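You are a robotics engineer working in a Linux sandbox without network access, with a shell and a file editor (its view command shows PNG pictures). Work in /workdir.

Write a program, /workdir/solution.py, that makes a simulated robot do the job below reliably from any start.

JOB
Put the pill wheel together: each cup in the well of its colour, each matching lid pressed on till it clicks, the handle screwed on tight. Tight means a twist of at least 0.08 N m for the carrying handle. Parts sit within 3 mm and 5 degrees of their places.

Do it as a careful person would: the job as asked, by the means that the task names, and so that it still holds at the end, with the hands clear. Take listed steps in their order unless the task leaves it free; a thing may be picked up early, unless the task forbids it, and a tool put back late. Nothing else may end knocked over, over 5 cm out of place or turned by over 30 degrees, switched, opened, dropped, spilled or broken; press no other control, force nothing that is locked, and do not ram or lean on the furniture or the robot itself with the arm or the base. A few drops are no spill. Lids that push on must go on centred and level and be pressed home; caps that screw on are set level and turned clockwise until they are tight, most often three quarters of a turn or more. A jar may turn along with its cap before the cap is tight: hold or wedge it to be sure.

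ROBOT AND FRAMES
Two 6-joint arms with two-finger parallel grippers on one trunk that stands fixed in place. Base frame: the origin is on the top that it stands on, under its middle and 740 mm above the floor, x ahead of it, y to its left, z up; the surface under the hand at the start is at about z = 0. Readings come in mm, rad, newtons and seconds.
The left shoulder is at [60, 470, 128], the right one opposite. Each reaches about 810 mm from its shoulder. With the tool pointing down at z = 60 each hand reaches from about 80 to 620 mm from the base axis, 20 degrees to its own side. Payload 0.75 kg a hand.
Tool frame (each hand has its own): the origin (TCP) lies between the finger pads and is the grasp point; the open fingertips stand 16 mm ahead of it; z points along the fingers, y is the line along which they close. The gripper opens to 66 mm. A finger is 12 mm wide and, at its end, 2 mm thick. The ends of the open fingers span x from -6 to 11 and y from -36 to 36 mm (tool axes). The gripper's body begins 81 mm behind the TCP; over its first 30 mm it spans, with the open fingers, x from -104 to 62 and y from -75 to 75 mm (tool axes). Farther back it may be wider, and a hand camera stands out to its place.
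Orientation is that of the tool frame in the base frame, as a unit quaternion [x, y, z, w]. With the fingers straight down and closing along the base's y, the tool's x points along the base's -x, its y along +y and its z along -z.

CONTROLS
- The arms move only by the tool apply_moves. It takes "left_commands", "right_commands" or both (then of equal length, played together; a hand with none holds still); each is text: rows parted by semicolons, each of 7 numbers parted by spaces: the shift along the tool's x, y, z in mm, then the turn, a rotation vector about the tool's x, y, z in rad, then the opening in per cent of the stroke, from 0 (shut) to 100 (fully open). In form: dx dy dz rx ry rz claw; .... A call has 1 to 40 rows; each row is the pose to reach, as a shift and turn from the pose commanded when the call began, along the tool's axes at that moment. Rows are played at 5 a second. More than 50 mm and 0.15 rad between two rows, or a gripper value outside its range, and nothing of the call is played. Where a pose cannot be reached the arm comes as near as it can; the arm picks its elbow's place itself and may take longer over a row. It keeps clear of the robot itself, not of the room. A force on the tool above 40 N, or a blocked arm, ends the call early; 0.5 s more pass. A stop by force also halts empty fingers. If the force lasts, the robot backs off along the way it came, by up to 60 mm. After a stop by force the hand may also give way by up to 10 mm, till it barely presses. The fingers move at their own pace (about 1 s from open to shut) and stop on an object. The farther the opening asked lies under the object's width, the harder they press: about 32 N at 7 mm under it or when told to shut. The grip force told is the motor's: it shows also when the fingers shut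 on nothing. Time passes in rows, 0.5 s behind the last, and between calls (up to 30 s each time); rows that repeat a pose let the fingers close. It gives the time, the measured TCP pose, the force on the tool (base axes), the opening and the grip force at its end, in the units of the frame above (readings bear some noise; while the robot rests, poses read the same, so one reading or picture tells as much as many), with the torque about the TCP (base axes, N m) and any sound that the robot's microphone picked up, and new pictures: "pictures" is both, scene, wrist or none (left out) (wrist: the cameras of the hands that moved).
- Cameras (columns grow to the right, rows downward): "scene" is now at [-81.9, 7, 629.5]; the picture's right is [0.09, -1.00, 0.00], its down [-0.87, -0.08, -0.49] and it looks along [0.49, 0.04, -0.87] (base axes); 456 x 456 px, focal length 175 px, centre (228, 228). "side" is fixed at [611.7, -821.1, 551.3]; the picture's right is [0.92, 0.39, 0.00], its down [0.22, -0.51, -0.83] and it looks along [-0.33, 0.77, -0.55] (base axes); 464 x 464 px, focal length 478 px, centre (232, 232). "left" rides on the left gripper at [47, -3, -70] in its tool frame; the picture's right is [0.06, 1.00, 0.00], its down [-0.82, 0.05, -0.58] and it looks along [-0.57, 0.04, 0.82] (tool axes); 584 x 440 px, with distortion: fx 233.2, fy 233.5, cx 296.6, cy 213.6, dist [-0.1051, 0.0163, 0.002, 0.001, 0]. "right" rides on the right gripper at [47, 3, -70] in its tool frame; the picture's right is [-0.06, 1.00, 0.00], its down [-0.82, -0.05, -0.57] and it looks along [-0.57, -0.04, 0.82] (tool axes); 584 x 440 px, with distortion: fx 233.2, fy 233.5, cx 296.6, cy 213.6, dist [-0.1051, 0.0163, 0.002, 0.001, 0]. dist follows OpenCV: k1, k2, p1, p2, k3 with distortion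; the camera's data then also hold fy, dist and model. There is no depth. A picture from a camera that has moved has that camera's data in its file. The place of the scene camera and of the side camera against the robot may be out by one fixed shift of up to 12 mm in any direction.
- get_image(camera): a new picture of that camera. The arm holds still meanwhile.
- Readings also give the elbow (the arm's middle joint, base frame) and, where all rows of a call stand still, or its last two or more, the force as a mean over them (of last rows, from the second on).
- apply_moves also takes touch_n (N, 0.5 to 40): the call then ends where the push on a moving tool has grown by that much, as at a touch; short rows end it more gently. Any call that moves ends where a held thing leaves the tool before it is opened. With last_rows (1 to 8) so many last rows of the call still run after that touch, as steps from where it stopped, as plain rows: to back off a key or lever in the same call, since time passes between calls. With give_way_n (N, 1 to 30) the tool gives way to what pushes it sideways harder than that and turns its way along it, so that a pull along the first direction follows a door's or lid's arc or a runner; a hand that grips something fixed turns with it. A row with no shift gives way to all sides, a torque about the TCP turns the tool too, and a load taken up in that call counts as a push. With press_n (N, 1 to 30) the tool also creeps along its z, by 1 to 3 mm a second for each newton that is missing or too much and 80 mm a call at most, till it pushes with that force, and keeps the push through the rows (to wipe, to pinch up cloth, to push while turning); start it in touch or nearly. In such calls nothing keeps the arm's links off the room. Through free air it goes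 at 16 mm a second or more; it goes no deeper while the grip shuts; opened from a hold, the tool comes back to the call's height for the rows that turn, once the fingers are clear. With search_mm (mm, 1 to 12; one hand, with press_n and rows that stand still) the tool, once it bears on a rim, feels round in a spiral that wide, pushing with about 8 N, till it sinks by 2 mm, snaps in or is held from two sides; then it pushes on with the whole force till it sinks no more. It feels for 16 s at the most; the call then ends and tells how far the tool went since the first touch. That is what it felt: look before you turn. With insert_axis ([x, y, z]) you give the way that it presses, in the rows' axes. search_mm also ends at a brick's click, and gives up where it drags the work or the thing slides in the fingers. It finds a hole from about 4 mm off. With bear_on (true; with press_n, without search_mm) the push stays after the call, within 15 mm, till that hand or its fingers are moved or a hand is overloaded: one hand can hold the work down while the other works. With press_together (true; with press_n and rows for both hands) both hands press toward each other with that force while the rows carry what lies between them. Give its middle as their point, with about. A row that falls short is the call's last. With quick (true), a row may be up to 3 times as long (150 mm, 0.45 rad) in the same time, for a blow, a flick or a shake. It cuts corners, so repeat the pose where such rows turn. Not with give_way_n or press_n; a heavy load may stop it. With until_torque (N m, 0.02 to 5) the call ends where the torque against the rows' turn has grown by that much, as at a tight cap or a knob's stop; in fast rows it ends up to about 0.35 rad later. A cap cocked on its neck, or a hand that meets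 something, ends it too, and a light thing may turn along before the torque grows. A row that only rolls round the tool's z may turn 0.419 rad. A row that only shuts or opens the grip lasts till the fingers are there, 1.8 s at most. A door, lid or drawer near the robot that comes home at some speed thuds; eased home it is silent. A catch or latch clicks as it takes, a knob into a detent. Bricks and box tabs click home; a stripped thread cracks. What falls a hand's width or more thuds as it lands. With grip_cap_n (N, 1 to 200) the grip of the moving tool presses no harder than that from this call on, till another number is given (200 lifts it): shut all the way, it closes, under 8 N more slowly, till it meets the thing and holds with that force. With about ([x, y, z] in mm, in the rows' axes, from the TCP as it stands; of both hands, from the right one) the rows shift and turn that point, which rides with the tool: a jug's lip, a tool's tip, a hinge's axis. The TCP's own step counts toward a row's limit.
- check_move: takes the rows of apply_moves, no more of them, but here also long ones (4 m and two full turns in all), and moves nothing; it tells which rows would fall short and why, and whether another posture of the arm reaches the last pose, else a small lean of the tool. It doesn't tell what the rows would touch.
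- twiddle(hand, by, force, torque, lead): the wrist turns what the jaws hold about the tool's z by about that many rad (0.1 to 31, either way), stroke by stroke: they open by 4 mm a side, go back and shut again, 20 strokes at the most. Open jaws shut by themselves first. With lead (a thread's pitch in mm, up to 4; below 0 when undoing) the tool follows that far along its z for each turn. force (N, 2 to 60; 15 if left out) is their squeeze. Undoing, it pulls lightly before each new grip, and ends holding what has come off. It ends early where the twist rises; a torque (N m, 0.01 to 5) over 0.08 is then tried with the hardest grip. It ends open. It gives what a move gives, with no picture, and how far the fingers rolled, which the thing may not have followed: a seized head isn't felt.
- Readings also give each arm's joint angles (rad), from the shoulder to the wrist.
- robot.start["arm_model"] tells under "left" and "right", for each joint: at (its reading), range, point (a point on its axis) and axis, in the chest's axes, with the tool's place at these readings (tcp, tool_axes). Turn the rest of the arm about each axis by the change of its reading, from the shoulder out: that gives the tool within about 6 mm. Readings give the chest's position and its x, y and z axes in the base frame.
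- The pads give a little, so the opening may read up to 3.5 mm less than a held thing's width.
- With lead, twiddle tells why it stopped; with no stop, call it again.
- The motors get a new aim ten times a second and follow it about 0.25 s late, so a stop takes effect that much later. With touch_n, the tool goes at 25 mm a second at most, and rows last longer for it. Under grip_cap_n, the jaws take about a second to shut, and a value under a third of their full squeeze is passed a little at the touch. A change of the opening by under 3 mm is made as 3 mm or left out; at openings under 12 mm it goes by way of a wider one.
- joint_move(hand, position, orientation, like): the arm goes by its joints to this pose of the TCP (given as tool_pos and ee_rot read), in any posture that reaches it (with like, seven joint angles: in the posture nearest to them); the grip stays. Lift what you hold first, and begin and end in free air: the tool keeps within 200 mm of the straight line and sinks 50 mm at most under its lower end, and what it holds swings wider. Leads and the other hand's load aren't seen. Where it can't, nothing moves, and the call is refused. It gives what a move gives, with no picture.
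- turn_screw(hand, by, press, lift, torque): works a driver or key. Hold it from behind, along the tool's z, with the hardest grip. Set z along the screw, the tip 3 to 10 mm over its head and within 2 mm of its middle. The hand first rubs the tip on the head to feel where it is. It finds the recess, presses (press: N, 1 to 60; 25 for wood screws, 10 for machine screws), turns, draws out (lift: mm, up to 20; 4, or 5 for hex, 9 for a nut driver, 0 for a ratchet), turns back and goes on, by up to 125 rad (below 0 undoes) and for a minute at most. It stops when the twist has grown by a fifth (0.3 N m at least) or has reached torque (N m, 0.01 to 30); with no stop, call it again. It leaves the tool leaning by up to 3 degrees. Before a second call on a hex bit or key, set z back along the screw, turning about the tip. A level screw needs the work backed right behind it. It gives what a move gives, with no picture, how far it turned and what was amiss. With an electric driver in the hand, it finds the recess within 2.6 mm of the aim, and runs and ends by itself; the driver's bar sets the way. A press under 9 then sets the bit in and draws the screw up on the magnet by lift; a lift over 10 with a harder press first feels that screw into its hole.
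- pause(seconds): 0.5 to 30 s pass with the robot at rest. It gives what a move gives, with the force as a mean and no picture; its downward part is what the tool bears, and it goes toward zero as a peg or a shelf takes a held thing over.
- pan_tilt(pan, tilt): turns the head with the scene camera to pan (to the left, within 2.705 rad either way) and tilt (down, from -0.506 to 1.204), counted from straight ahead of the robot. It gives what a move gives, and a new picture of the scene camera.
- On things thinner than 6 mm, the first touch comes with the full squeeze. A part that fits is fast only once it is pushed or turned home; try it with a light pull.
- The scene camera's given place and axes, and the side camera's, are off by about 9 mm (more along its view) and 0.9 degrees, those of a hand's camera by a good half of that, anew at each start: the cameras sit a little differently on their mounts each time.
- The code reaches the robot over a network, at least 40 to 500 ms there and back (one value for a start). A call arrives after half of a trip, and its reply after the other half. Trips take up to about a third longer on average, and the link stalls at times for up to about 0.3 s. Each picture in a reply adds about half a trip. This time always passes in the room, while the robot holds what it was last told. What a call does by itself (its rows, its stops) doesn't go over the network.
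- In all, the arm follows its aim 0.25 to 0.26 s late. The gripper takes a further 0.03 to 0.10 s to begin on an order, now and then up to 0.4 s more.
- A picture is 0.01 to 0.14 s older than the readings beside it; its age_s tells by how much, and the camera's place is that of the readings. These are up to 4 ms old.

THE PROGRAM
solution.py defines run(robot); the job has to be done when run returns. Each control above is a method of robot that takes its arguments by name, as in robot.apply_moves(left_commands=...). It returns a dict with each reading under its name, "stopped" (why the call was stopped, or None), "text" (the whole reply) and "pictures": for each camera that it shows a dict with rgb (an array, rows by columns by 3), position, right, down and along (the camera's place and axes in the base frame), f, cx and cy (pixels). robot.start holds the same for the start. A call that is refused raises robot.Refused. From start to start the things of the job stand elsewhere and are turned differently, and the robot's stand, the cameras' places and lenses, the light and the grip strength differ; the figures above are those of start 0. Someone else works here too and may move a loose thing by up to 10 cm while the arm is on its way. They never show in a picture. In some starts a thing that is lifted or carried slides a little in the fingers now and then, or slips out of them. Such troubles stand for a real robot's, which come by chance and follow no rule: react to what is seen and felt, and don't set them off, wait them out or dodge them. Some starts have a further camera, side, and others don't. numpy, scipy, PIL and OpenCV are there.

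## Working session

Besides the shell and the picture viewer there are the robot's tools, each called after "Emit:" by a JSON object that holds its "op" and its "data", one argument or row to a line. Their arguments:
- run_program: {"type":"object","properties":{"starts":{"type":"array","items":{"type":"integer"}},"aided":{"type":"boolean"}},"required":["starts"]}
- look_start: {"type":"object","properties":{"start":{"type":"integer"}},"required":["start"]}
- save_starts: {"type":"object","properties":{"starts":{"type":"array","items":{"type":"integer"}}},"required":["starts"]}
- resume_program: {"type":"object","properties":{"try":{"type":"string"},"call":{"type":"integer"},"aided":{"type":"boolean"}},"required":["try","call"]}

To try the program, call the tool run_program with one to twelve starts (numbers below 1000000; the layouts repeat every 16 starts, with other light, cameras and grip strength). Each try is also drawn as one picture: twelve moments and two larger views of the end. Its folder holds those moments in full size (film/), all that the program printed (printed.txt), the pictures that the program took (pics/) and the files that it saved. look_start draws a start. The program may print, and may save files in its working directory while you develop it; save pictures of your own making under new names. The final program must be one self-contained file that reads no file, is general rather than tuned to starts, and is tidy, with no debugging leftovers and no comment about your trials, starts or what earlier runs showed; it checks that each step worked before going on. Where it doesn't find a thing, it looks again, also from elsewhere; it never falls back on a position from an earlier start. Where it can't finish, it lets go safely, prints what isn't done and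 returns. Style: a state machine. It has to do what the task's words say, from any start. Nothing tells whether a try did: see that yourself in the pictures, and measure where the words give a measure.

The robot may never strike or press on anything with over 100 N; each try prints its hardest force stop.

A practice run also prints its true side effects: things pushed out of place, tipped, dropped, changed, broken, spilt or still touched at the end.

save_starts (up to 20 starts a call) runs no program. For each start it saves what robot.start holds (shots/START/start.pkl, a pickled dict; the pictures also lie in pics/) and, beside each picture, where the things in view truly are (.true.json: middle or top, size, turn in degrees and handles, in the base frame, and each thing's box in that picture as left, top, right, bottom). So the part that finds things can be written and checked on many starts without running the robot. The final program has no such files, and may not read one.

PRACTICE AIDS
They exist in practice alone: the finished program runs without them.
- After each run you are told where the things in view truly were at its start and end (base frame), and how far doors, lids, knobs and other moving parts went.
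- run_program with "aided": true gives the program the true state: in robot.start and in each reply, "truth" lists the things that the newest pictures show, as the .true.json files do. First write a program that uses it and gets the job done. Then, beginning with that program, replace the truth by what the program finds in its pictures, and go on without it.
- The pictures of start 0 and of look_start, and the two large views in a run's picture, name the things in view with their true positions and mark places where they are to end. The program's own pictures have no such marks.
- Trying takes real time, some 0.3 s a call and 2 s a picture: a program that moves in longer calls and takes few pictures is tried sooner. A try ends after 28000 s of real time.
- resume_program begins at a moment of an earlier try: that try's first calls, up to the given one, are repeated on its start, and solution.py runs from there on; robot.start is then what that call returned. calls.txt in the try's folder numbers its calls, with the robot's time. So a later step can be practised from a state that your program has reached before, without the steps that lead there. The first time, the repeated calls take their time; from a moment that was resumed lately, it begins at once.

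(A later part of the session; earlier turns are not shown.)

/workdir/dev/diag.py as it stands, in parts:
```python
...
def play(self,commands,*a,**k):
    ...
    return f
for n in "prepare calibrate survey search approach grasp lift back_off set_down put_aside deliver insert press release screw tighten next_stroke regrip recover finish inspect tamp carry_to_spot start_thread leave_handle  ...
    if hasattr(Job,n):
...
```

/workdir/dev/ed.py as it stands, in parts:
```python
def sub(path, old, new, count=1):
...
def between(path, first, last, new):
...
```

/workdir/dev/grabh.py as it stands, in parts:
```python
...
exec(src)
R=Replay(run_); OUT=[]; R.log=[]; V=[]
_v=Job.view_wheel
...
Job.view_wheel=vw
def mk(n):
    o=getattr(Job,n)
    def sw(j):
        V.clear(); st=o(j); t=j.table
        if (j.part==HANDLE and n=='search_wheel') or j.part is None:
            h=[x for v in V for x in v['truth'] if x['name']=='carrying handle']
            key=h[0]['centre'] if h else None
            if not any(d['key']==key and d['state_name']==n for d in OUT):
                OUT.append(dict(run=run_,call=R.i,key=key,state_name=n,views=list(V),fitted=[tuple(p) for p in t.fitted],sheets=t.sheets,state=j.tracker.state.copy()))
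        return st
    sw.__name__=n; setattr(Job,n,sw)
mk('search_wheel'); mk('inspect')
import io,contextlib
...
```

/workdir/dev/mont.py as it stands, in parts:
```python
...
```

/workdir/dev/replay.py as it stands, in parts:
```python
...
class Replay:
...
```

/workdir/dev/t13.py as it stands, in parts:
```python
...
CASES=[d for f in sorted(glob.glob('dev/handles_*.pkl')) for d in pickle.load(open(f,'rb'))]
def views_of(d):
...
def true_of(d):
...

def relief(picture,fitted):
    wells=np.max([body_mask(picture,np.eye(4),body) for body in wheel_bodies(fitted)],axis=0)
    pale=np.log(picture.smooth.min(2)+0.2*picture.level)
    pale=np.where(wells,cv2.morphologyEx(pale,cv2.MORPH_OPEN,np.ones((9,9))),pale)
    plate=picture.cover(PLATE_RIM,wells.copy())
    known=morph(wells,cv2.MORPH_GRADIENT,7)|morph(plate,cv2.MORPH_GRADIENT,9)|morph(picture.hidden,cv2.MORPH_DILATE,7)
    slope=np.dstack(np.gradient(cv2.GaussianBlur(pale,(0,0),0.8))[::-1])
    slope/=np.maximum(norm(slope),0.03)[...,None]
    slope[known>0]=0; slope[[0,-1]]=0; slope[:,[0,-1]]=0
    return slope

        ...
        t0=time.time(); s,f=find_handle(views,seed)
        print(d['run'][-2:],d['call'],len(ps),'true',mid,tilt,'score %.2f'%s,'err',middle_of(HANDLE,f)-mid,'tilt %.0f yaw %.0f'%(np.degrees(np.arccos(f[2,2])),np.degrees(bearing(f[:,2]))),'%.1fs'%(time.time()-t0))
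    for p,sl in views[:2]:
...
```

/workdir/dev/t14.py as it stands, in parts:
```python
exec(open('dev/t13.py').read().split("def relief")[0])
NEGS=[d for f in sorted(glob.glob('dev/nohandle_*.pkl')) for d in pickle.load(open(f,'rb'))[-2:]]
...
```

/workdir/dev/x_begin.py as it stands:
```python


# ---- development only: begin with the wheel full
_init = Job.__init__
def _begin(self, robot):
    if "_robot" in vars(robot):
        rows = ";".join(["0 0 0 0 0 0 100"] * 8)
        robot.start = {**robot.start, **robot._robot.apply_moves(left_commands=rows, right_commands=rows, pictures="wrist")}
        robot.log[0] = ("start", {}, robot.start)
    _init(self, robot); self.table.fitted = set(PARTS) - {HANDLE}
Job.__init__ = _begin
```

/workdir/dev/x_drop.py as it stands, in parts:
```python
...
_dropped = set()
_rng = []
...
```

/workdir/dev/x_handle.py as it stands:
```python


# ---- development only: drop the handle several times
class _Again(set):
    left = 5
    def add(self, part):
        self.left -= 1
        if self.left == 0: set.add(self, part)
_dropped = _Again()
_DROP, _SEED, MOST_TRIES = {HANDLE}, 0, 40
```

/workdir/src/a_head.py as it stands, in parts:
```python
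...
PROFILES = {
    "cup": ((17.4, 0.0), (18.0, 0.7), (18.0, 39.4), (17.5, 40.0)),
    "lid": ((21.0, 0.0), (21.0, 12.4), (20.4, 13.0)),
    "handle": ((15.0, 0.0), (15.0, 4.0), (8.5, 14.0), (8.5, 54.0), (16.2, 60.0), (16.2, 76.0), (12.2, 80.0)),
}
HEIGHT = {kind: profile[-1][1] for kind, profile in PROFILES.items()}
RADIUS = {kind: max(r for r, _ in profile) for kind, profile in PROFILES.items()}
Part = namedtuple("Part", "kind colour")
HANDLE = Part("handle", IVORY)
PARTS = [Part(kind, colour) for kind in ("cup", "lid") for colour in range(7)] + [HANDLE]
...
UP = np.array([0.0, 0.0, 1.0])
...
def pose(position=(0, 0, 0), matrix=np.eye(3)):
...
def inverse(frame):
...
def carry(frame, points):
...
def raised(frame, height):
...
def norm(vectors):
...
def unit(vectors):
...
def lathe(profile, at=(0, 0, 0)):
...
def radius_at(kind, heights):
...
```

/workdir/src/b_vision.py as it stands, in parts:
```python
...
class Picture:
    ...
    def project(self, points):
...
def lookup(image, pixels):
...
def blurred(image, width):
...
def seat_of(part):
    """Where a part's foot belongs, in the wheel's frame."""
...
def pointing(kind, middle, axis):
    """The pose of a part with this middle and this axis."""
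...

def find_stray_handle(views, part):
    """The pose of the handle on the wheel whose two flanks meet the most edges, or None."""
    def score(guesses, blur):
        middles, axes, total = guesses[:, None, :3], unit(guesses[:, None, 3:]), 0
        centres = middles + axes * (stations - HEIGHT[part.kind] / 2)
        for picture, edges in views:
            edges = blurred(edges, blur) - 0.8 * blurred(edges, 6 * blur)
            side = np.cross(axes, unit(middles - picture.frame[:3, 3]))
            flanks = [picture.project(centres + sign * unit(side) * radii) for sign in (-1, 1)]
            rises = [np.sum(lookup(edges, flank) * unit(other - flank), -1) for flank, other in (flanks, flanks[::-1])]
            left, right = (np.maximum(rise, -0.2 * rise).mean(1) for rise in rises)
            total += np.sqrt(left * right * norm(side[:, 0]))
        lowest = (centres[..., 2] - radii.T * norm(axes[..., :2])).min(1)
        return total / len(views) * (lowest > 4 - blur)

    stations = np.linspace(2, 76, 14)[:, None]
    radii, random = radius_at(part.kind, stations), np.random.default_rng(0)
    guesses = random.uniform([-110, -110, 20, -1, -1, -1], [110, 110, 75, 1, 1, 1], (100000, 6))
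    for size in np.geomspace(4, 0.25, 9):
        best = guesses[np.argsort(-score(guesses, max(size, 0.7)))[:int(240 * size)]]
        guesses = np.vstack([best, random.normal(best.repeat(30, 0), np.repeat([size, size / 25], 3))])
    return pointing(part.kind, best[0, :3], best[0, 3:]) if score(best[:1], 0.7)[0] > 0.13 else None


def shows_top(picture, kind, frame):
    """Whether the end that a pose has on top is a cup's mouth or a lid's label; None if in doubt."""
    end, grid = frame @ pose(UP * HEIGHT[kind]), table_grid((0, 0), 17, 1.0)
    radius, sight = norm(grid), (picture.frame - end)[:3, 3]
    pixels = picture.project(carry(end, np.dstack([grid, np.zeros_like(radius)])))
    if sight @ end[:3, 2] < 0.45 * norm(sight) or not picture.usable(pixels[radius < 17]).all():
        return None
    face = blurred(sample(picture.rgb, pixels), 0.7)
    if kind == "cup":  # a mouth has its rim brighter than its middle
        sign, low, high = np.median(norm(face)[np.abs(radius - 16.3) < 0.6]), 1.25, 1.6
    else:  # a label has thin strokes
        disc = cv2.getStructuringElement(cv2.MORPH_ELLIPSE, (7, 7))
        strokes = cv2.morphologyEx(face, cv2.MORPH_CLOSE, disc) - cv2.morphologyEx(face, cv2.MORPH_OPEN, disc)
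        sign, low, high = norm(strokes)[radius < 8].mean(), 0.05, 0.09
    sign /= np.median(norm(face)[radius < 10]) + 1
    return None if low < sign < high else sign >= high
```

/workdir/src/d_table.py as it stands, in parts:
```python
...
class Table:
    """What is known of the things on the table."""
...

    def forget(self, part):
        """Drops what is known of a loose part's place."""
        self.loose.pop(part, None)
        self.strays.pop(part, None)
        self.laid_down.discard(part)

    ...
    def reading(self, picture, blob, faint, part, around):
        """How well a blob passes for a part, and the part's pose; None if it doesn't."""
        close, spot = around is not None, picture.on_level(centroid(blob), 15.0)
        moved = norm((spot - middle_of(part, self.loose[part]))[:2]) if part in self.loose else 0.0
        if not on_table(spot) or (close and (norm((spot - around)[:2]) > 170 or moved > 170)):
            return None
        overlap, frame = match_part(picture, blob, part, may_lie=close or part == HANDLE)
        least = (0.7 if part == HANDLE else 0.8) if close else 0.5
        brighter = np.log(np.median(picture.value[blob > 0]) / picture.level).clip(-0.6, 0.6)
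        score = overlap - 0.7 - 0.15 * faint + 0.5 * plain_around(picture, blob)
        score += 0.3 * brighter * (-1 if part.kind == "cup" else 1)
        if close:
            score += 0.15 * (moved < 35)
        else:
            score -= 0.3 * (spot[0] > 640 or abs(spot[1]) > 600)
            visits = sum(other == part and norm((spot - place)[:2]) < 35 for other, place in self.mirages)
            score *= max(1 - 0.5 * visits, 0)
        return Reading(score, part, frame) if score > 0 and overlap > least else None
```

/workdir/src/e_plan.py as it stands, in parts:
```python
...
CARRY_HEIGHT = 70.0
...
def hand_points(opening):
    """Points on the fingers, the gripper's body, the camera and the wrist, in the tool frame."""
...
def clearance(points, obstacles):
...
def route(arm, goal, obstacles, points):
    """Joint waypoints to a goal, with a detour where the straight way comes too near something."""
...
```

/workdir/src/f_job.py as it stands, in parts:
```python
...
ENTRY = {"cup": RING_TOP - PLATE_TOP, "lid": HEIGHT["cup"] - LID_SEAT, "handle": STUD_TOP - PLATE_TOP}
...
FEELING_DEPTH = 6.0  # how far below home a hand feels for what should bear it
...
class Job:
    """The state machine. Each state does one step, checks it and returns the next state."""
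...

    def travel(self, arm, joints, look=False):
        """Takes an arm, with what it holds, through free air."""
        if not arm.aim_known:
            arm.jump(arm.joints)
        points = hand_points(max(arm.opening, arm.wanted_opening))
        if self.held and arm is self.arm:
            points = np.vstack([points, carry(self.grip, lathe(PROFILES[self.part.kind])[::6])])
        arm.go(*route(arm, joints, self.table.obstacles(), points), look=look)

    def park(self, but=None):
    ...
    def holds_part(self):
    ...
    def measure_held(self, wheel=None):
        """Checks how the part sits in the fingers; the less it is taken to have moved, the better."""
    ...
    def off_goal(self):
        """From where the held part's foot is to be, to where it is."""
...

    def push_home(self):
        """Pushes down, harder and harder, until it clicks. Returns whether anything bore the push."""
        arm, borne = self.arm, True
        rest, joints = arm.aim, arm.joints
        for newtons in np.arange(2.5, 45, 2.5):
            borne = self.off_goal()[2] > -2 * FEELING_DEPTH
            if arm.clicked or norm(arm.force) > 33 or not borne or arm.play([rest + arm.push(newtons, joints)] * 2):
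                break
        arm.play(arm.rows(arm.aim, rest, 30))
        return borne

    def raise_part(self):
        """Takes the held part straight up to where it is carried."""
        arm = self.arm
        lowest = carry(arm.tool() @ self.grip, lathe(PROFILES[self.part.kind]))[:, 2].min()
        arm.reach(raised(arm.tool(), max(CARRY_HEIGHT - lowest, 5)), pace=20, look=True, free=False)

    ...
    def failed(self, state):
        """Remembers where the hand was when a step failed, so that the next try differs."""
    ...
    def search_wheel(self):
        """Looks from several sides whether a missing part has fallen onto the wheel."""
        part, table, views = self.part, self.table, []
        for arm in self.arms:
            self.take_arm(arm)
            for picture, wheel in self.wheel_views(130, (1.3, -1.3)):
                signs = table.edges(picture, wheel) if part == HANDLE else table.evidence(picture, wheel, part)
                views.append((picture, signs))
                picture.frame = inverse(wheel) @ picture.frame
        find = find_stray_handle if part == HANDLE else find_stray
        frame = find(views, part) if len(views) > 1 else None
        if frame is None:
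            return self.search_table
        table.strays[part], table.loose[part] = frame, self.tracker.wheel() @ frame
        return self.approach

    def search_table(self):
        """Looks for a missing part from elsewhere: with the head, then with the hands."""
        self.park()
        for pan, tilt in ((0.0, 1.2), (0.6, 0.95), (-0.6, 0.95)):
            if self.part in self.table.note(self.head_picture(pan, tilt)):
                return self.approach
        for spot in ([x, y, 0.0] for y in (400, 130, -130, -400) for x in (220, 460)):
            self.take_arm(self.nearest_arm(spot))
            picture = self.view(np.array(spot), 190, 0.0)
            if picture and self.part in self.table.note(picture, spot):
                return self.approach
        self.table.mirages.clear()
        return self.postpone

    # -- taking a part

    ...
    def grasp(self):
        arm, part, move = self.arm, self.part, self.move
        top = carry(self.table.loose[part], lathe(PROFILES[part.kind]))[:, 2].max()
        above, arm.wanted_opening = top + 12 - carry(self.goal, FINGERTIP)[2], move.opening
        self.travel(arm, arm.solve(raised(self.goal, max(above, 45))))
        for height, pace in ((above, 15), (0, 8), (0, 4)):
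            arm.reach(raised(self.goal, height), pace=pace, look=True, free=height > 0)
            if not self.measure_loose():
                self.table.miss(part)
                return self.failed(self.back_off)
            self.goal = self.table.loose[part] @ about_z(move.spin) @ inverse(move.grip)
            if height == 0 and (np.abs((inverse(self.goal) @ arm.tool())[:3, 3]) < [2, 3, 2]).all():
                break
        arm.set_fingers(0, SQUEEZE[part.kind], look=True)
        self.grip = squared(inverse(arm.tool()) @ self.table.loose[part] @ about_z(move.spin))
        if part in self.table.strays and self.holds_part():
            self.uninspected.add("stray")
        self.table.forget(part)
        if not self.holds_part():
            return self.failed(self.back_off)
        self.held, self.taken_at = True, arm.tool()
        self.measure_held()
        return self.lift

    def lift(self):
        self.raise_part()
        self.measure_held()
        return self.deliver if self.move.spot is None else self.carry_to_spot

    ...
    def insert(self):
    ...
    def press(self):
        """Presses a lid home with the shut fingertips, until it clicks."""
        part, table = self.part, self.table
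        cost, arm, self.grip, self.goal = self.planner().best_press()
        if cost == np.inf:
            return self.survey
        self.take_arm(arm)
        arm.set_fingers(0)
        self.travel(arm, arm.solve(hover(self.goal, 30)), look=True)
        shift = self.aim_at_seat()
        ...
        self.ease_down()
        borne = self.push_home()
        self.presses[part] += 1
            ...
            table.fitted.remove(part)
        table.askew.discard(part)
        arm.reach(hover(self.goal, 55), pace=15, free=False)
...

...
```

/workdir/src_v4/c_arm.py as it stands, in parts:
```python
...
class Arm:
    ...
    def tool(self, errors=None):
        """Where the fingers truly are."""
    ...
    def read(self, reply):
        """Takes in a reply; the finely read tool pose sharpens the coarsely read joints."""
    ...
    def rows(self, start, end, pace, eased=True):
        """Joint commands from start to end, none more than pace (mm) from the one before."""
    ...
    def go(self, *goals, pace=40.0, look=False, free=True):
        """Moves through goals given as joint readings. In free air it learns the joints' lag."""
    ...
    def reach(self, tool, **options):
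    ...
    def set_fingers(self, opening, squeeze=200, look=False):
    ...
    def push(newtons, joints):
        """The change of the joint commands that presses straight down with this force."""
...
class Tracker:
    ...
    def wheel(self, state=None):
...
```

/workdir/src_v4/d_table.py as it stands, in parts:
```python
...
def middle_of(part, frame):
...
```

View /tmp/a.png

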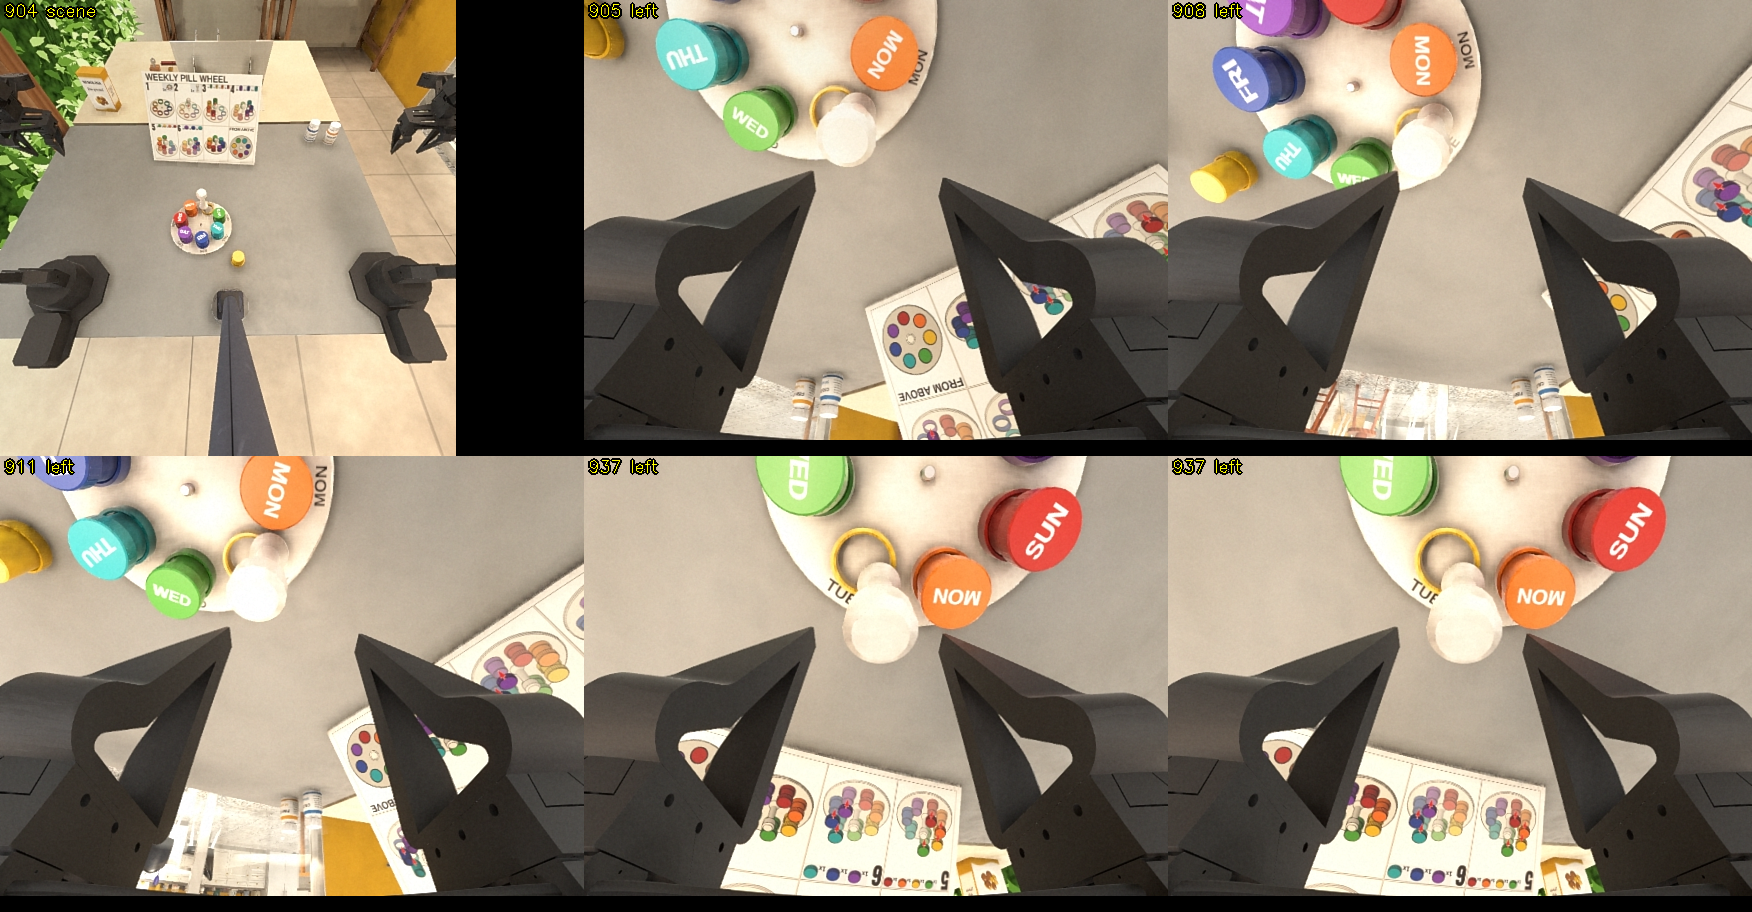

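```bash
cd /workdir && python3 - <<'EOF'
import sys; sys.path.insert(0,'dev')
from ed import *
sub('d_table.py','''            visits = sum(other == part and norm((spot - place)[:2]) < 35 for other, place in self.mirages)
''','''            visits = sum(other == part and norm(middle_of(part, frame) - place) < 40 for other, place in self.mirages)
''')
between('f_job.py','    def push_home(','    def raise_part','''    def push_home(self):
        """Pushes down, harder and harder, until it clicks. Returns how far above home it ended."""
        arm = self.arm
        rest, joints = arm.aim, arm.joints
        for newtons in np.arange(2.5, 45, 2.5):
            enough = arm.clicked or norm(arm.force) > 33 or self.off_goal()[2] < -2 * FEELING_DEPTH
            if enough or arm.play([rest + arm.push(newtons, joints)] * 2):
                break
        height = self.off_goal()[2]
        arm.play(arm.rows(arm.aim, rest, 30))
        return height

''')
between('f_job.py','        borne = self.push_home()','        table.askew.discard(part)','''        height = self.push_home()
        self.presses[part] += 1
        self.tries[part] += not arm.clicked
        third = self.presses[part] % 3 == 0
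        if arm.clicked or (third and abs(height) < 3):
            table.unpressed.discard(part)
        elif height < -2 * FEELING_DEPTH or (third and part in table.unpressed):
            table.fitted.remove(part)
''')
sub('f_job.py','''"""Presses a lid home with the shut fingertips, until it clicks."""''','''"""Presses a lid home with the shut fingertips. One that is gone or stays high is put on anew."""''')
sub('f_job.py','''        points = hand_points(max(arm.opening, arm.wanted_opening))
        if self.held and arm is self.arm:
            points = np.vstack([points, carry(self.grip, lathe(PROFILES[self.part.kind])[::6])])
        arm.go(*route(arm, joints, self.table.obstacles(), points), look=look)
''','''        arm.go(*route(arm, joints, self.table.obstacles(), self.bulk(arm)), look=look)
''')
sub('f_job.py','''    def travel(''','''    def bulk(self, arm):
        """Points on a hand and on what it holds, in the tool frame."""
        points = [hand_points(max(arm.opening, arm.wanted_opening))]
        if self.held and arm is self.arm:
            points.append(carry(self.grip, lathe(PROFILES[self.part.kind])[::6]))
        return np.vstack(points)

    def travel(''')
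between('f_job.py','''        if part in self.table.strays and self.holds_part():''','''    def lift(''','''        stray = part in self.table.strays
        self.table.forget(part)
        if not self.holds_part():
            return self.failed(self.back_off)
        self.held, self.taken_at = True, arm.tool()
        self.measure_held()
        return self.work_free if stray else self.lift

    def work_free(self):
        """Draws a stray part away from the cups beside it, so that none is lifted along with it."""
        arm, obstacles = self.arm, self.table.obstacles()
        points = carry(raised(arm.tool(), 12), self.bulk(arm))
        shift = max(lathe(((0, 4), (3, 4), (7, 4))), key=lambda shift: clearance(points + shift, obstacles))
        arm.reach(pose(shift) @ arm.tool(), pace=4, free=False)
        self.uninspected.add("stray")
        return self.lift

''')
EOF
dev/build.sh dev/x_drop.py dev/x_handle.py dev/x_begin.py
```

```text
2157 solution.py
```

Emit:
{"op": "resume_program", "data": {
  "try": "033_start70",
  "call": 428,
  "aided": true
}}

```text
start 70: the program ran to its end; ended at 2386 s after 447 calls; force stops 0; side effects: none; picture: runs/036_start70/film.png
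truly, at the start (base frame, mm): pill wheel middle [266.0, 94.0, 11.0], turned 174.0 degrees; pill cup middle [426.0, 146.0, 20.0], turned 108.0 degrees; pill cup middle [199.0, 552.0, 20.0], turned -21.0 degrees; pill cup middle [351.0, 314.0, 20.0], turned 161.0 degrees; pill cup middle [104.0, 231.0, 20.0], turned -25.0 degrees; pill cup middle [545.0, 349.0, 20.0], turned -88.0 degrees; pill cup middle [423.0, 249.0, 20.0], turned 44.0 degrees; pill cup middle [174.0, 372.0, 20.0], turned -134.0 degrees; pill cup lid middle [249.0, -205.0, 7.0], turned 31.0 degrees; pill cup lid middle [132.0, -233.0, 7.0], turned 112.0 degrees; pill cup lid middle [339.0, -277.0, 7.0], turned 61.0 degrees; pill cup lid middle [456.0, -42.0, 7.0], turned 12.0 degrees; pill cup lid middle [370.0, -142.0, 7.0], turned -76.0 degrees; pill cup lid middle [460.0, 45.0, 7.0], turned 147.0 degrees; pill cup lid middle [239.0, -132.0, 7.0], turned -37.0 degrees; carrying handle middle [456.0, -173.0, 16.0], turned 94.0 degrees
truly, at the end (base frame, mm): pill wheel middle [268.0, 96.0, 11.0], turned 174.0 degrees; pill cup middle [276.0, 161.0, 29.0], turned 104.0 degrees; pill cup middle [323.0, 131.0, 29.0], turned -102.0 degrees; pill cup middle [330.0, 75.0, 29.0], turned 137.0 degrees; pill cup middle [291.0, 33.0, 29.0], turned -49.0 degrees; pill cup middle [233.0, 40.0, 29.0], turned -122.0 degrees; pill cup middle [203.0, 88.0, 29.0], turned -12.0 degrees; pill cup middle [221.0, 141.0, 29.0], turned 157.0 degrees; pill cup lid middle [276.0, 161.0, 47.0], turned 177.0 degrees; pill cup lid middle [323.0, 131.0, 47.0], turned -74.0 degrees; pill cup lid middle [330.0, 75.0, 47.0], turned -67.0 degrees; pill cup lid middle [291.0, 33.0, 47.0], turned 7.0 degrees; pill cup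 lid middle [233.0, 40.0, 47.0], turned -125.0 degrees; pill cup lid middle [203.0, 88.0, 47.0], turned 123.0 degrees; pill cup lid middle [221.0, 141.0, 47.0], turned -106.0 degrees; carrying handle middle [268.0, 96.0, 49.0], turned 114.0 degrees
18 handle stray z 24 tilt 87 true 89 err [ 0. -4. -0.]
95 handle stray z 47 tilt 42 true 45 err [-2. -3. -1.]
140 handle no stray
194 handle stray z 27 tilt 95 true 96 err [-0. -2. -1.]
283 handle no stray
295 handle no stray
307 handle stray z 44 tilt 57 true 0 err [ 15. -16. -49.]
322 handle stray z 24 tilt 89 true 89 err [-1. -0. -1.]
The pill wheel is put together.
calls 447 cpu 115 {'prepare': 1, 'calibrate': 1, 'survey': 16, 'search_wheel': 8, 'approach': 25, 'grasp': 18, 'lift': 16, 'carry_to_spot': 10, 'set_down': 10, 'inspect': 7, 'press': 2, 'deliver': 6, 'recover': 5, 'back_off': 7, 'search_table': 3, 'insert': 1, 'start_thread': 1, 'screw': 4, 'next_stroke': 3, 'regrip': 3, 'tighten': 1, 'leave_handle': 1, 'finish': 1}
```

```bash
cd /workdir && sed -i 's/\[110, 110, 75, 1, 1, 1\]/[110, 110, 95, 1, 1, 1]/' src/b_vision.py && cat > dev/x_low.py <<'EOF'


# ---- development only: let parts slip on the way down to their places
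Job.deliver = _deliver
_insert = Job.insert
def _low(self):
    part, arm = self.part, self.arm
    if part in _dropped or part not in _DROP:
        return _insert(self)
    if not _rng: _rng.append(np.random.default_rng(int(abs(self.robot.start["left_tool_pos"][0]) * 10) + _SEED))
    rng = _rng[0]
    _dropped.add(part)
    height = rng.uniform(ENTRY[part.kind] + 6, CARRY_HEIGHT - seat_of(part)[2])
    arm.reach(raised(self.goal, CARRY_HEIGHT - seat_of(part)[2]), pace=15)
    arm.reach(pose([*rng.normal(0, 2, 2), height]) @ self.goal, pace=15)
    arm.set_fingers(2 * RADIUS[part.kind] + 14)
    self.held = False
    return self.recover
_low.__name__ = "insert"
Job.insert = _low
EOF
sed -i 's/check_ends postpone"/check_ends postpone work_free"/' dev/logger.py dev/diag.py
dev/build.sh dev/x_drop.py dev/x_handle.py dev/x_low.py dev/x_begin.py; dev/tr.sh 033_start79 405 430
```

```text
2177 solution.py

[hanr] 411 approach. 412 grasp. 416 lift. 417 carry_to_. 418 set_down. 427 approach. 428 grasp. 
```

Emit:
{"op": "resume_program", "data": {
  "try": "033_start79",
  "call": 426,
  "aided": true
}}

```text
start 79: the program ran to its end; ended at 2061 s after 317 calls; force stops 0; side effects: none; picture: runs/037_start79/film.png
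truly, at the start (base frame, mm): pill wheel middle [270.0, 0.0, 11.0], turned -90.0 degrees; pill cup middle [102.0, 70.0, 20.0], turned -21.0 degrees; pill cup middle [430.0, 188.0, 20.0], turned -71.0 degrees; pill cup middle [113.0, 343.0, 20.0], turned -119.0 degrees; pill cup middle [193.0, 372.0, 20.0], turned -132.0 degrees; pill cup middle [231.0, 164.0, 20.0], turned -92.0 degrees; pill cup middle [421.0, 32.0, 20.0], turned -58.0 degrees; pill cup middle [363.0, 337.0, 20.0], turned -167.0 degrees; pill cup lid middle [358.0, -444.0, 7.0], turned 54.0 degrees; pill cup lid middle [59.0, -134.0, 7.0], turned 56.0 degrees; pill cup lid middle [241.0, -263.0, 7.0], turned -117.0 degrees; pill cup lid middle [318.0, -335.0, 7.0], turned 5.0 degrees; pill cup lid middle [98.0, -208.0, 7.0], turned -66.0 degrees; pill cup lid middle [366.0, -211.0, 7.0], turned -20.0 degrees; pill cup lid middle [435.0, -111.0, 7.0], turned 54.0 degrees; carrying handle middle [213.0, -440.0, 16.0], turned 29.0 degrees
truly, at the end (base frame, mm): pill wheel middle [270.0, 1.0, 11.0], turned -90.0 degrees; pill cup middle [205.0, 1.0, 29.0], turned -23.0 degrees; pill cup middle [229.0, 52.0, 29.0], turned -128.0 degrees; pill cup middle [286.0, 65.0, 29.0], turned -73.0 degrees; pill cup middle [330.0, 30.0, 29.0], turned -102.0 degrees; pill cup middle [330.0, -27.0, 29.0], turned -121.0 degrees; pill cup middle [285.0, -63.0, 29.0], turned -118.0 degrees; pill cup middle [229.0, -51.0, 29.0], turned -168.0 degrees; pill cup lid middle [205.0, 1.0, 47.0], turned 130.0 degrees; pill cup lid middle [229.0, 52.0, 47.0], turned 13.0 degrees; pill cup lid middle [286.0, 65.0, 47.0], turned 33.0 degrees; pill cup lid middle [330.0, 30.0, 47.0], turned -101.0 degrees; pill cup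 lid middle [330.0, -27.0, 47.0], turned 9.0 degrees; pill cup lid middle [285.0, -63.0, 47.0], turned -34.0 degrees; pill cup lid middle [229.0, -51.0, 47.0], turned 9.0 degrees; carrying handle middle [270.0, 1.0, 53.0], turned -121.0 degrees
33 handle stray z 48 tilt 44 true 45 err [ 1.  4. -0.]
73 handle stray z 48 tilt 24 true 24 err [-1.  4. -4.]
112 handle no stray
124 handle no stray
136 handle no stray
156 handle no stray
176 handle no stray
186 handle no stray
206 handle no stray
226 handle no stray
246 handle no stray
258 handle no stray
278 handle no stray
298 handle no stray
Not done: handle
calls 317 cpu 119 {'prepare': 1, 'calibrate': 1, 'survey': 16, 'approach': 9, 'grasp': 5, 'lift': 5, 'deliver': 3, 'insert': 3, 'recover': 3, 'back_off': 3, 'search_wheel': 14, 'work_free': 2, 'carry_to_spot': 2, 'set_down': 2, 'inspect': 3, 'search_table': 12, 'postpone': 8, 'finish': 1}
```

```bash
cd /workdir && (python3 dev/grabh.py 037_start79 & python3 dev/grabh.py 036_start70; wait); python3 dev/show.py 037_start79 /tmp/a.png 3 1 106 107 108 110 111 036_start70:303
```

```text
Traceback (most recent call last):
  File "/workdir/dev/grabh.py", line 8, in <module>
    _v=Job.view_wheel
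       ^^^^^^^^^^^^^^
AttributeError: type object 'Job' has no attribute 'view_wheel'. Did you mean: 'sight_wheel'?
Traceback (most recent call last):
  File "/workdir/dev/grabh.py", line 8, in <module>
    _v=Job.view_wheel
       ^^^^^^^^^^^^^^
AttributeError: type object 'Job' has no attribute 'view_wheel'. Did you mean: 'sight_wheel'?
```

View /tmp/a.png

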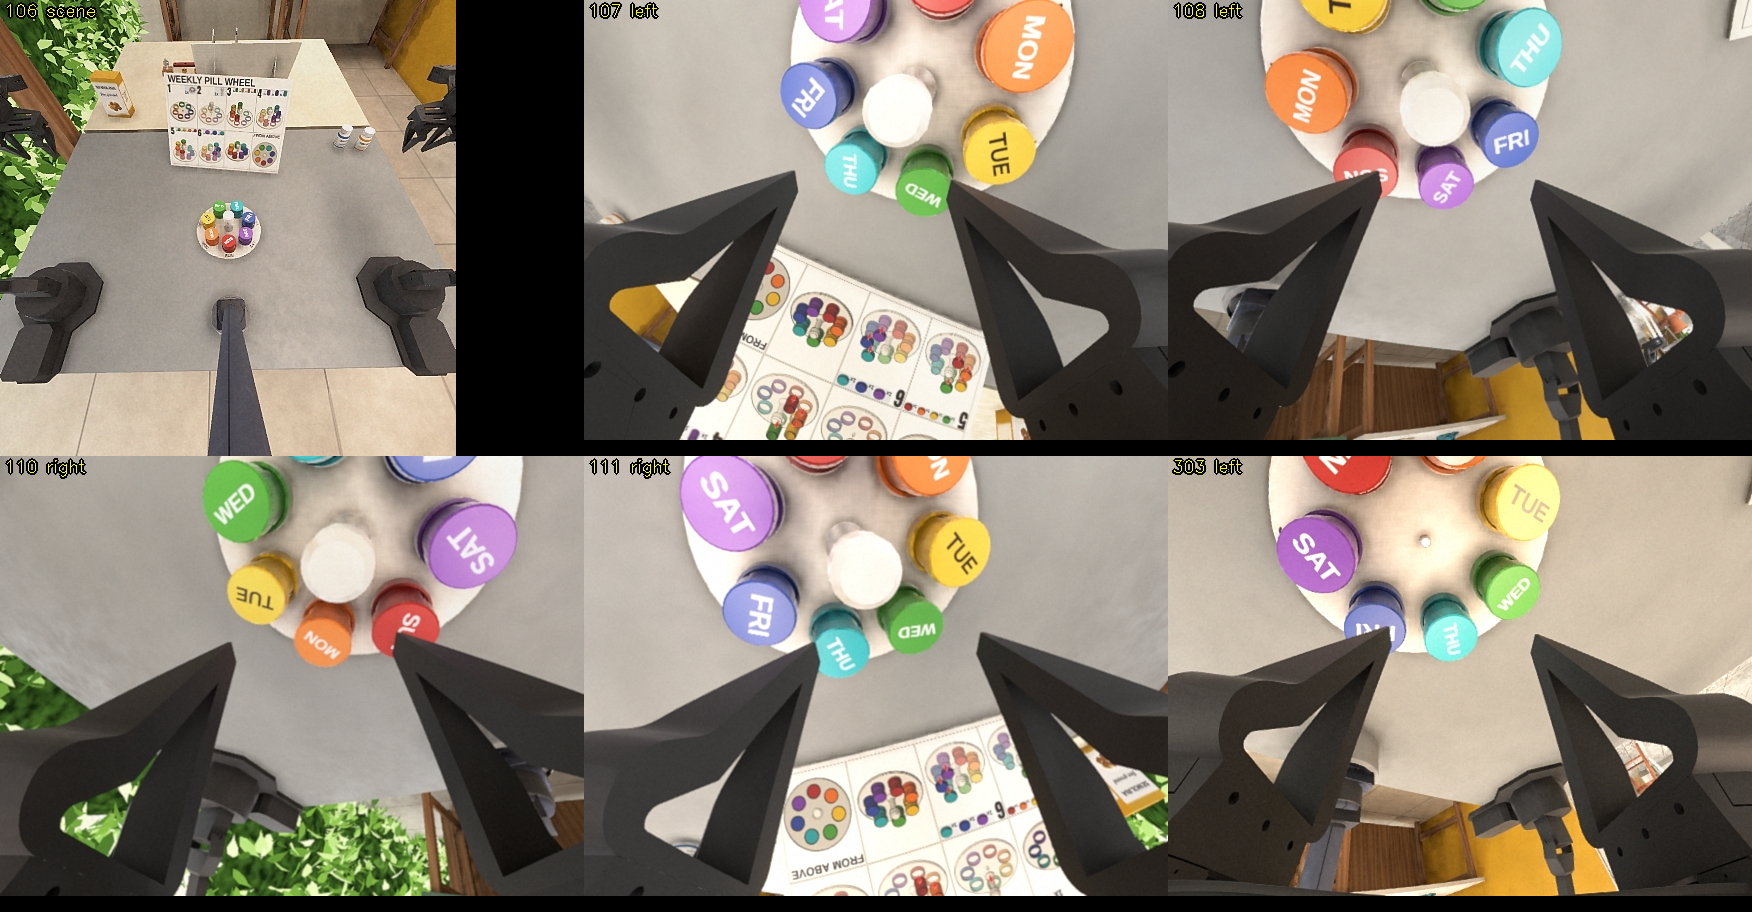

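```bash
cd /workdir && python3 - <<'EOF'
s=open('dev/grabh.py').read()
a=s.index("_v=Job.view_wheel"); b=s.index("def mk(n)")
s=s[:a]+'''_v=Job.sight_wheel
def vw(j,p):
    w=_v(j,p)
    if w is not None:
        tr=j.arm.reply.get('truth') or []
        V.append(dict(data=(j.arm.reply.get('pictures') or {}).get(j.arm.name),frame=inverse(w)@p.frame,hidden=p.hidden.copy(),truth=[t for t in tr if t['name'] in('carrying handle','pill wheel','pill cup lid')],call=R.i))
    return w
Job.sight_wheel=vw
'''+s[b:]
s=s.replace("mk('search_wheel'); mk('inspect')","mk('search_wheel')").replace("R=Replay(run_)","R=Replay(run_,int(sys.argv[2]))")
open('dev/grabh.py','w').write(s)
import sys; sys.path.insert(0,'dev')
from ed import *
between('b_vision.py','def find_stray_handle','def shows_top','''def find_stray_handle(views, part):
    """The pose of the handle on the wheel whose outline meets the most edges on both sides, or None."""
    def score(guesses, blur):
        middles, axes, total = guesses[:, None, :3], unit(guesses[:, None, 3:]), 0
        centres = middles + axes * (heights - HEIGHT[part.kind] / 2)
        for picture, edges in views:
            edges = blurred(edges, blur) - 0.8 * blurred(edges, 6 * blur)
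            across = np.cross(axes, unit(middles - picture.frame[:3, 3]))
            ahead, aside = radii * np.sin(angles) * np.cross(unit(across), axes), radii * np.cos(angles) * unit(across)
            inside, weights = picture.project(centres), np.where(angles.T, 1, norm(across))
            halves = (picture.project(centres + ahead + side * aside) for side in (-1, 1))
            rises = (np.sum(lookup(edges, half) * unit(inside - half), -1) for half in halves)
            total += np.prod([np.mean(np.maximum(rise, -0.2 * rise) * weights, 1) for rise in rises], 0) ** 0.5
        lowest = (centres[..., 2] - radii.T * norm(axes[..., :2])).min(1)
        return total / len(views) * (lowest > 4 - blur)

    arc = np.array([0.45, 0.9, 1.35])  # half an outline: round the foot, up a flank, round the knob
    angles = np.r_[-arc, np.zeros(14), arc][:, None]
    heights = np.pad(np.linspace(1, 76, 14), len(arc), "edge")[:, None]
    radii, random = radius_at(part.kind, heights), np.random.default_rng(0)
    guesses = random.uniform([-110, -110, 20, -1, -1, -1], [110, 110, 95, 1, 1, 1], (100000, 6))
    for size in np.geomspace(4, 0.25, 9):
        best = guesses[np.argsort(-score(guesses, max(size, 0.7)))[:int(240 * size)]]
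        guesses = np.vstack([best, random.normal(best.repeat(30, 0), np.repeat([size, size / 25], 3))])
    return pointing(part.kind, best[0, :3], best[0, 3:]) if score(best[:1], 0.7)[0] > 0.13 else None


''')
EOF
(python3 dev/grabh.py 037_start79 115 & python3 dev/grabh.py 036_start70 325; wait)
cat > dev/t15.py <<'EOF'
exec(open('dev/t13.py').read().split("def relief")[0])
s=open('src/b_vision.py').read(); s=s[s.index('def find_stray_handle'):s.index('def shows_top')]
s=s.replace("if score(best[:1], 0.7)[0] > 0.13 else None",", score(best[:1], 0.7)[0], score")
for a in sys.argv[1:]: o,n=a.split('=>'); assert o in s; s=s.replace(o,n)
exec(s)
for d in CASES:
    t=Table(None); t.fitted={Part(*p) for p in d['fitted']}-{HANDLE}
    ps=views_of(d); I=np.eye(4)
    if len(ps)<4: continue
    t0=time.time(); f,sc,score=find_stray_handle([(p,t.edges(p,I)) for p in ps],HANDLE); mid,tilt=true_of(d)
    print(d['run'],d['call'],'true',mid,tilt,'score %.2f'%sc,'err',middle_of(HANDLE,f)-mid,'%.0f'%np.degrees(np.arccos(f[2,2])),'%.0fs'%(time.time()-t0), '%.2f'%score(np.r_[mid,0,0,1][None],0.7)[0] if tilt<4 else '')
EOF
python3 dev/t15.py
```

```text
End('end')
037_start79 [(32, [312.0, 0.0, 48.0], 4), (72, [285.0, -4.0, 52.0], 4), (111, [270.0, 1.0, 53.0], 4)]
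End('end')
036_start70 [(17, [285.0, 80.0, 24.0], 4), (94, [311.0, 103.0, 48.0], 4), (139, [540.0, 28.0, 15.0], 4), (193, [279.0, 114.0, 28.0], 4), (282, [320.0, 133.0, 93.0], 4), (294, [319.0, 132.0, 93.0], 4), (306, [318.0, 130.0, 93.0], 4), (321, [267.0, 83.0, 25.0], 4)]
033_start68 443 true [  3.  -10.8  25. ] 89 score 0.34 err [-0.8 -0.   0.2] 88 6s 
033_start69 419 true [ 1. 33. 49.] 42 score 0.25 err [-0.9  1.3  0. ] 40 6s 
033_start70 433 true [-13.  -19.5  24. ] 89 score 0.30 err [ 1.3 -0.2  0. ] 88 6s 
033_start79 444 true [16. 69. 26.] 92 score 0.15 err [ 0.2 -3.8  4. ] 84 6s 
036_start70 17 true [-13.  -19.5  24. ] 89 score 0.29 err [ 1.5 -0.1  0.1] 88 6s 
036_start70 94 true [ 13.4 -41.8  48. ] 45 score 0.28 err [ 0.   1.2 -0.7] 44 6s 
036_start70 139 true [ -37.2 -277.4   15. ] 89 score 0.07 err [ 75.8 272.9   9.8] 97 6s 
036_start70 193 true [21.  -8.8 28. ] 96 score 0.27 err [0.4 0.2 0.3] 95 6s 
036_start70 282 true [ 44.2 -47.6  93. ] 0 score 0.11 err [-27.9  20.  -54. ] 118 6s 0.13
036_start70 294 true [ 43.1 -46.7  93. ] 0 score 0.13 err [ 3.5 -5.4 -1.8] 13 6s 0.13
036_start70 306 true [ 41. -46.  93.] 0 score 0.17 err [ 0.2 -0.5 -0.6] 3 7s 0.14
036_start70 321 true [-11.   -0.2  25. ] 89 score 0.36 err [ 0.7  0.4 -0.5] 89 6s 
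037_start79 32 true [-42.   1.  48.] 45 score 0.24 err [ 0.5 -0.5  0.2] 45 6s 
037_start79 72 true [-15.   5.  52.] 24 score 0.21 err [ 0.2 -0.4 -0.2] 23 7s 
037_start79 111 true [ 0.  0. 53.] 0 score 0.09 err [23.2 -8.7 16.6] 60 6s 0.07
```

```bash
cd /workdir && sed -i 's/^exec(s)$/exec(s); import os; exec(open("src\/d_table.py").read().replace("+ 0.03))","+ %s))"%os.environ.get("SAT",0.03)))/' dev/t15.py; export OMP_NUM_THREADS=1; (SAT=0.01 python3 dev/t15.py > /tmp/o1 & SAT=0.01 python3 dev/t15.py '-0.2 * rise=>-0.6 * rise' '[0.45, 0.9, 1.35]=>[0.02, 0.3, 0.6, 0.9, 1.2, 1.45]' > /tmp/o2; wait); cut -c9- /tmp/o1 /tmp/o2 | sed 's/true.*score//'
```

```text
t68 443  0.40 err [-0.9  0.   0.4] 91 6s 
t69 419  0.31 err [-0.7  1.1  0.5] 39 7s 
t70 433  0.34 err [ 0.9  0.2 -0.1] 91 6s 
t79 444  0.19 err [ 3.8 -5.   5.7] 83 6s 
t70 17  0.34 err [ 1.8 -0.1 -0.7] 88 7s 
t70 94  0.33 err [ 0.1  1.2 -1. ] 44 7s 
t70 139  0.12 err [ 56.4 278.5   4.9] 90 7s 
t70 193  0.31 err [0.4 0.3 0.2] 92 7s 
t70 282  0.15 err [-27.7  20.1 -53.3] 118 7s 0.17
t70 294  0.16 err [ 10.5 -20.4 -72.3] 91 6s 0.17
t70 306  0.16 err [-28.4  15.2 -56.9] 121 6s 0.18
t70 321  0.43 err [ 0.5 -0.1 -0.6] 87 7s 
t79 32  0.29 err [ 0.9 -0.5  0.8] 45 7s 
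t79 72  0.20 err [ 4.9 -0.5  4.6] 32 7s 
t79 111  0.12 err [ 26.4  -7.3 -32.8] 88 6s 0.10
t68 443  0.37 err [-0.8  0.1  0.4] 91 8s 
t69 419  0.35 err [-0.6  1.6  1.3] 40 9s 
t70 433  0.33 err [ 1.6 -0.3 -0.4] 90 9s 
t79 444  0.25 err [-0.9 -3.4  1.1] 90 9s 
t70 17  0.32 err [ 1.4 -0.1  0.7] 89 9s 
t70 94  0.36 err [ 0.1  1.1 -0.2] 45 10s 
t70 139  0.15 err [ 40.9 266.3  12.3] 102 8s 
t70 193  0.30 err [ 0.4  0.  -0.4] 95 9s 
t70 282  0.19 err [-27.5  19.8 -54.4] 116 9s 0.21
t70 294  0.18 err [-27.   19.2 -55.5] 118 9s 0.21
t70 306  0.20 err [-26.8  18.5 -55.5] 120 8s 0.22
t70 321  0.42 err [ 0.5  0.4 -0.8] 88 9s 
t79 32  0.31 err [ 1.1 -0.4 -0.1] 45 9s 
t79 72  0.32 err [ 0.1 -0.5  0.1] 24 9s 
t79 111  0.15 err [ 19.9  -2.9 -33.6] 89 9s 0.16
```

```bash
cd /workdir && export OMP_NUM_THREADS=1; (python3 dev/t15.py '-0.2 * rise=>-0.5 * rise' '[0.45, 0.9, 1.35]=>[0.2, 0.6, 1.0, 1.4]' > /tmp/o1 & SAT=0.05 python3 dev/t15.py '-0.2 * rise=>-0.5 * rise' '[0.45, 0.9, 1.35]=>[0.2, 0.6, 1.0, 1.4]' '- 0.8 * blurred(edges, 6=>- blurred(edges, 5' > /tmp/o2; wait); cut -c9- /tmp/o1 /tmp/o2 | sed 's/true.*score//'
```

```text
t68 443  0.34 err [-0.8  0.1  0.9] 91 7s 
t69 419  0.26 err [-0.5  1.1  1.9] 40 7s 
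t70 433  0.29 err [ 1.4 -0.1 -0.4] 89 7s 
t79 444  0.17 err [-1.3 -3.4  2.3] 88 7s 
t70 17  0.29 err [0.8 0.4 0.6] 88 7s 
t70 94  0.29 err [-0.   1.3 -0.5] 44 7s 
t70 139  0.08 err [ 38.  276.7  11.8] 79 8s 
t70 193  0.27 err [ 0.4 -0.  -0.6] 94 8s 
t70 282  0.13 err [-28.1  20.2 -52.4] 113 8s 0.15
t70 294  0.16 err [ 1.8 -1.9 -0.7] 8 8s 0.14
t70 306  0.18 err [-0.2 -0.8 -0.5] 2 8s 0.15
t70 321  0.36 err [ 0.6 -0.3 -0.9] 88 8s 
t79 32  0.24 err [ 1.  -0.6  0.6] 44 8s 
t79 72  0.24 err [ 0.2 -0.3  0.1] 23 8s 
t79 111  0.10 err [12.8  6.3  4.1] 26 8s 0.10
t68 443  0.24 err [-0.6  0.   0.8] 90 7s 
t69 419  0.17 err [-0.8  1.5  1.6] 40 7s 
t70 433  0.21 err [ 1.5 -0.2 -0.2] 88 7s 
t79 444  0.12 err [-0.8 -3.7  2.9] 87 7s 
t70 17  0.21 err [0.8 0.4 0.7] 88 8s 
t70 94  0.21 err [ 0.1  1.3 -1.3] 45 8s 
t70 139  0.05 err [ 69.3 267.3  12.6] 101 8s 
t70 193  0.19 err [ 0.5 -0.  -0.9] 93 8s 
t70 282  0.11 err [-0.6  0.6 -0. ] 2 8s 0.10
t70 294  0.09 err [  8.2 -17.7 -66.6] 93 8s 0.09
t70 306  0.13 err [-0.2 -0.7 -0.9] 2 8s 0.10
t70 321  0.26 err [ 0.6 -0.4 -0.4] 88 8s 
t79 32  0.17 err [ 1.6 -0.5  0. ] 43 8s 
t79 72  0.16 err [ 0.4 -0.3  0.4] 23 8s 
t79 111  0.09 err [-124.7   32.5   49.6] 86 8s 0.07
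```

```bash
cd /workdir && python3 - <<'EOF'
import sys; sys.path.insert(0,'dev')
from ed import *
sub('b_vision.py','-0.2 * rise','-0.5 * rise'); sub('b_vision.py','[0.45, 0.9, 1.35]','[0.2, 0.6, 1.0, 1.4]'); sub('b_vision.py','[0] > 0.13','[0] > 0.14')
sub('f_job.py','''        table.strays[part], table.loose[part] = frame, self.tracker.wheel() @ frame
''','''        table.note_stray(part, frame)
''')
sub('f_job.py','''        self.table.mirages.clear()
''','''        self.table.mirages.clear()
        if self.part == HANDLE:  # it is hard to see where it has fallen onto its stud, so it is felt for there
            self.table.note_stray(HANDLE, pose(seat_of(HANDLE) + 4 * UP))
''')
sub('d_table.py','''    def forget(''','''    def note_stray(self, part, frame):
        self.strays[part], self.loose[part] = frame, self.tracker.wheel() @ frame

    def forget(''')
EOF
cat > dev/x_all.py <<'EOF'


_DROP, _SEED = set(PARTS), 1
EOF
dev/build.sh dev/x_drop.py dev/x_low.py dev/x_all.py; rm -rf runs/029_*/pics runs/028_*/pics runs/03[0-7]_*/pics
```

```text
2167 solution.py
```

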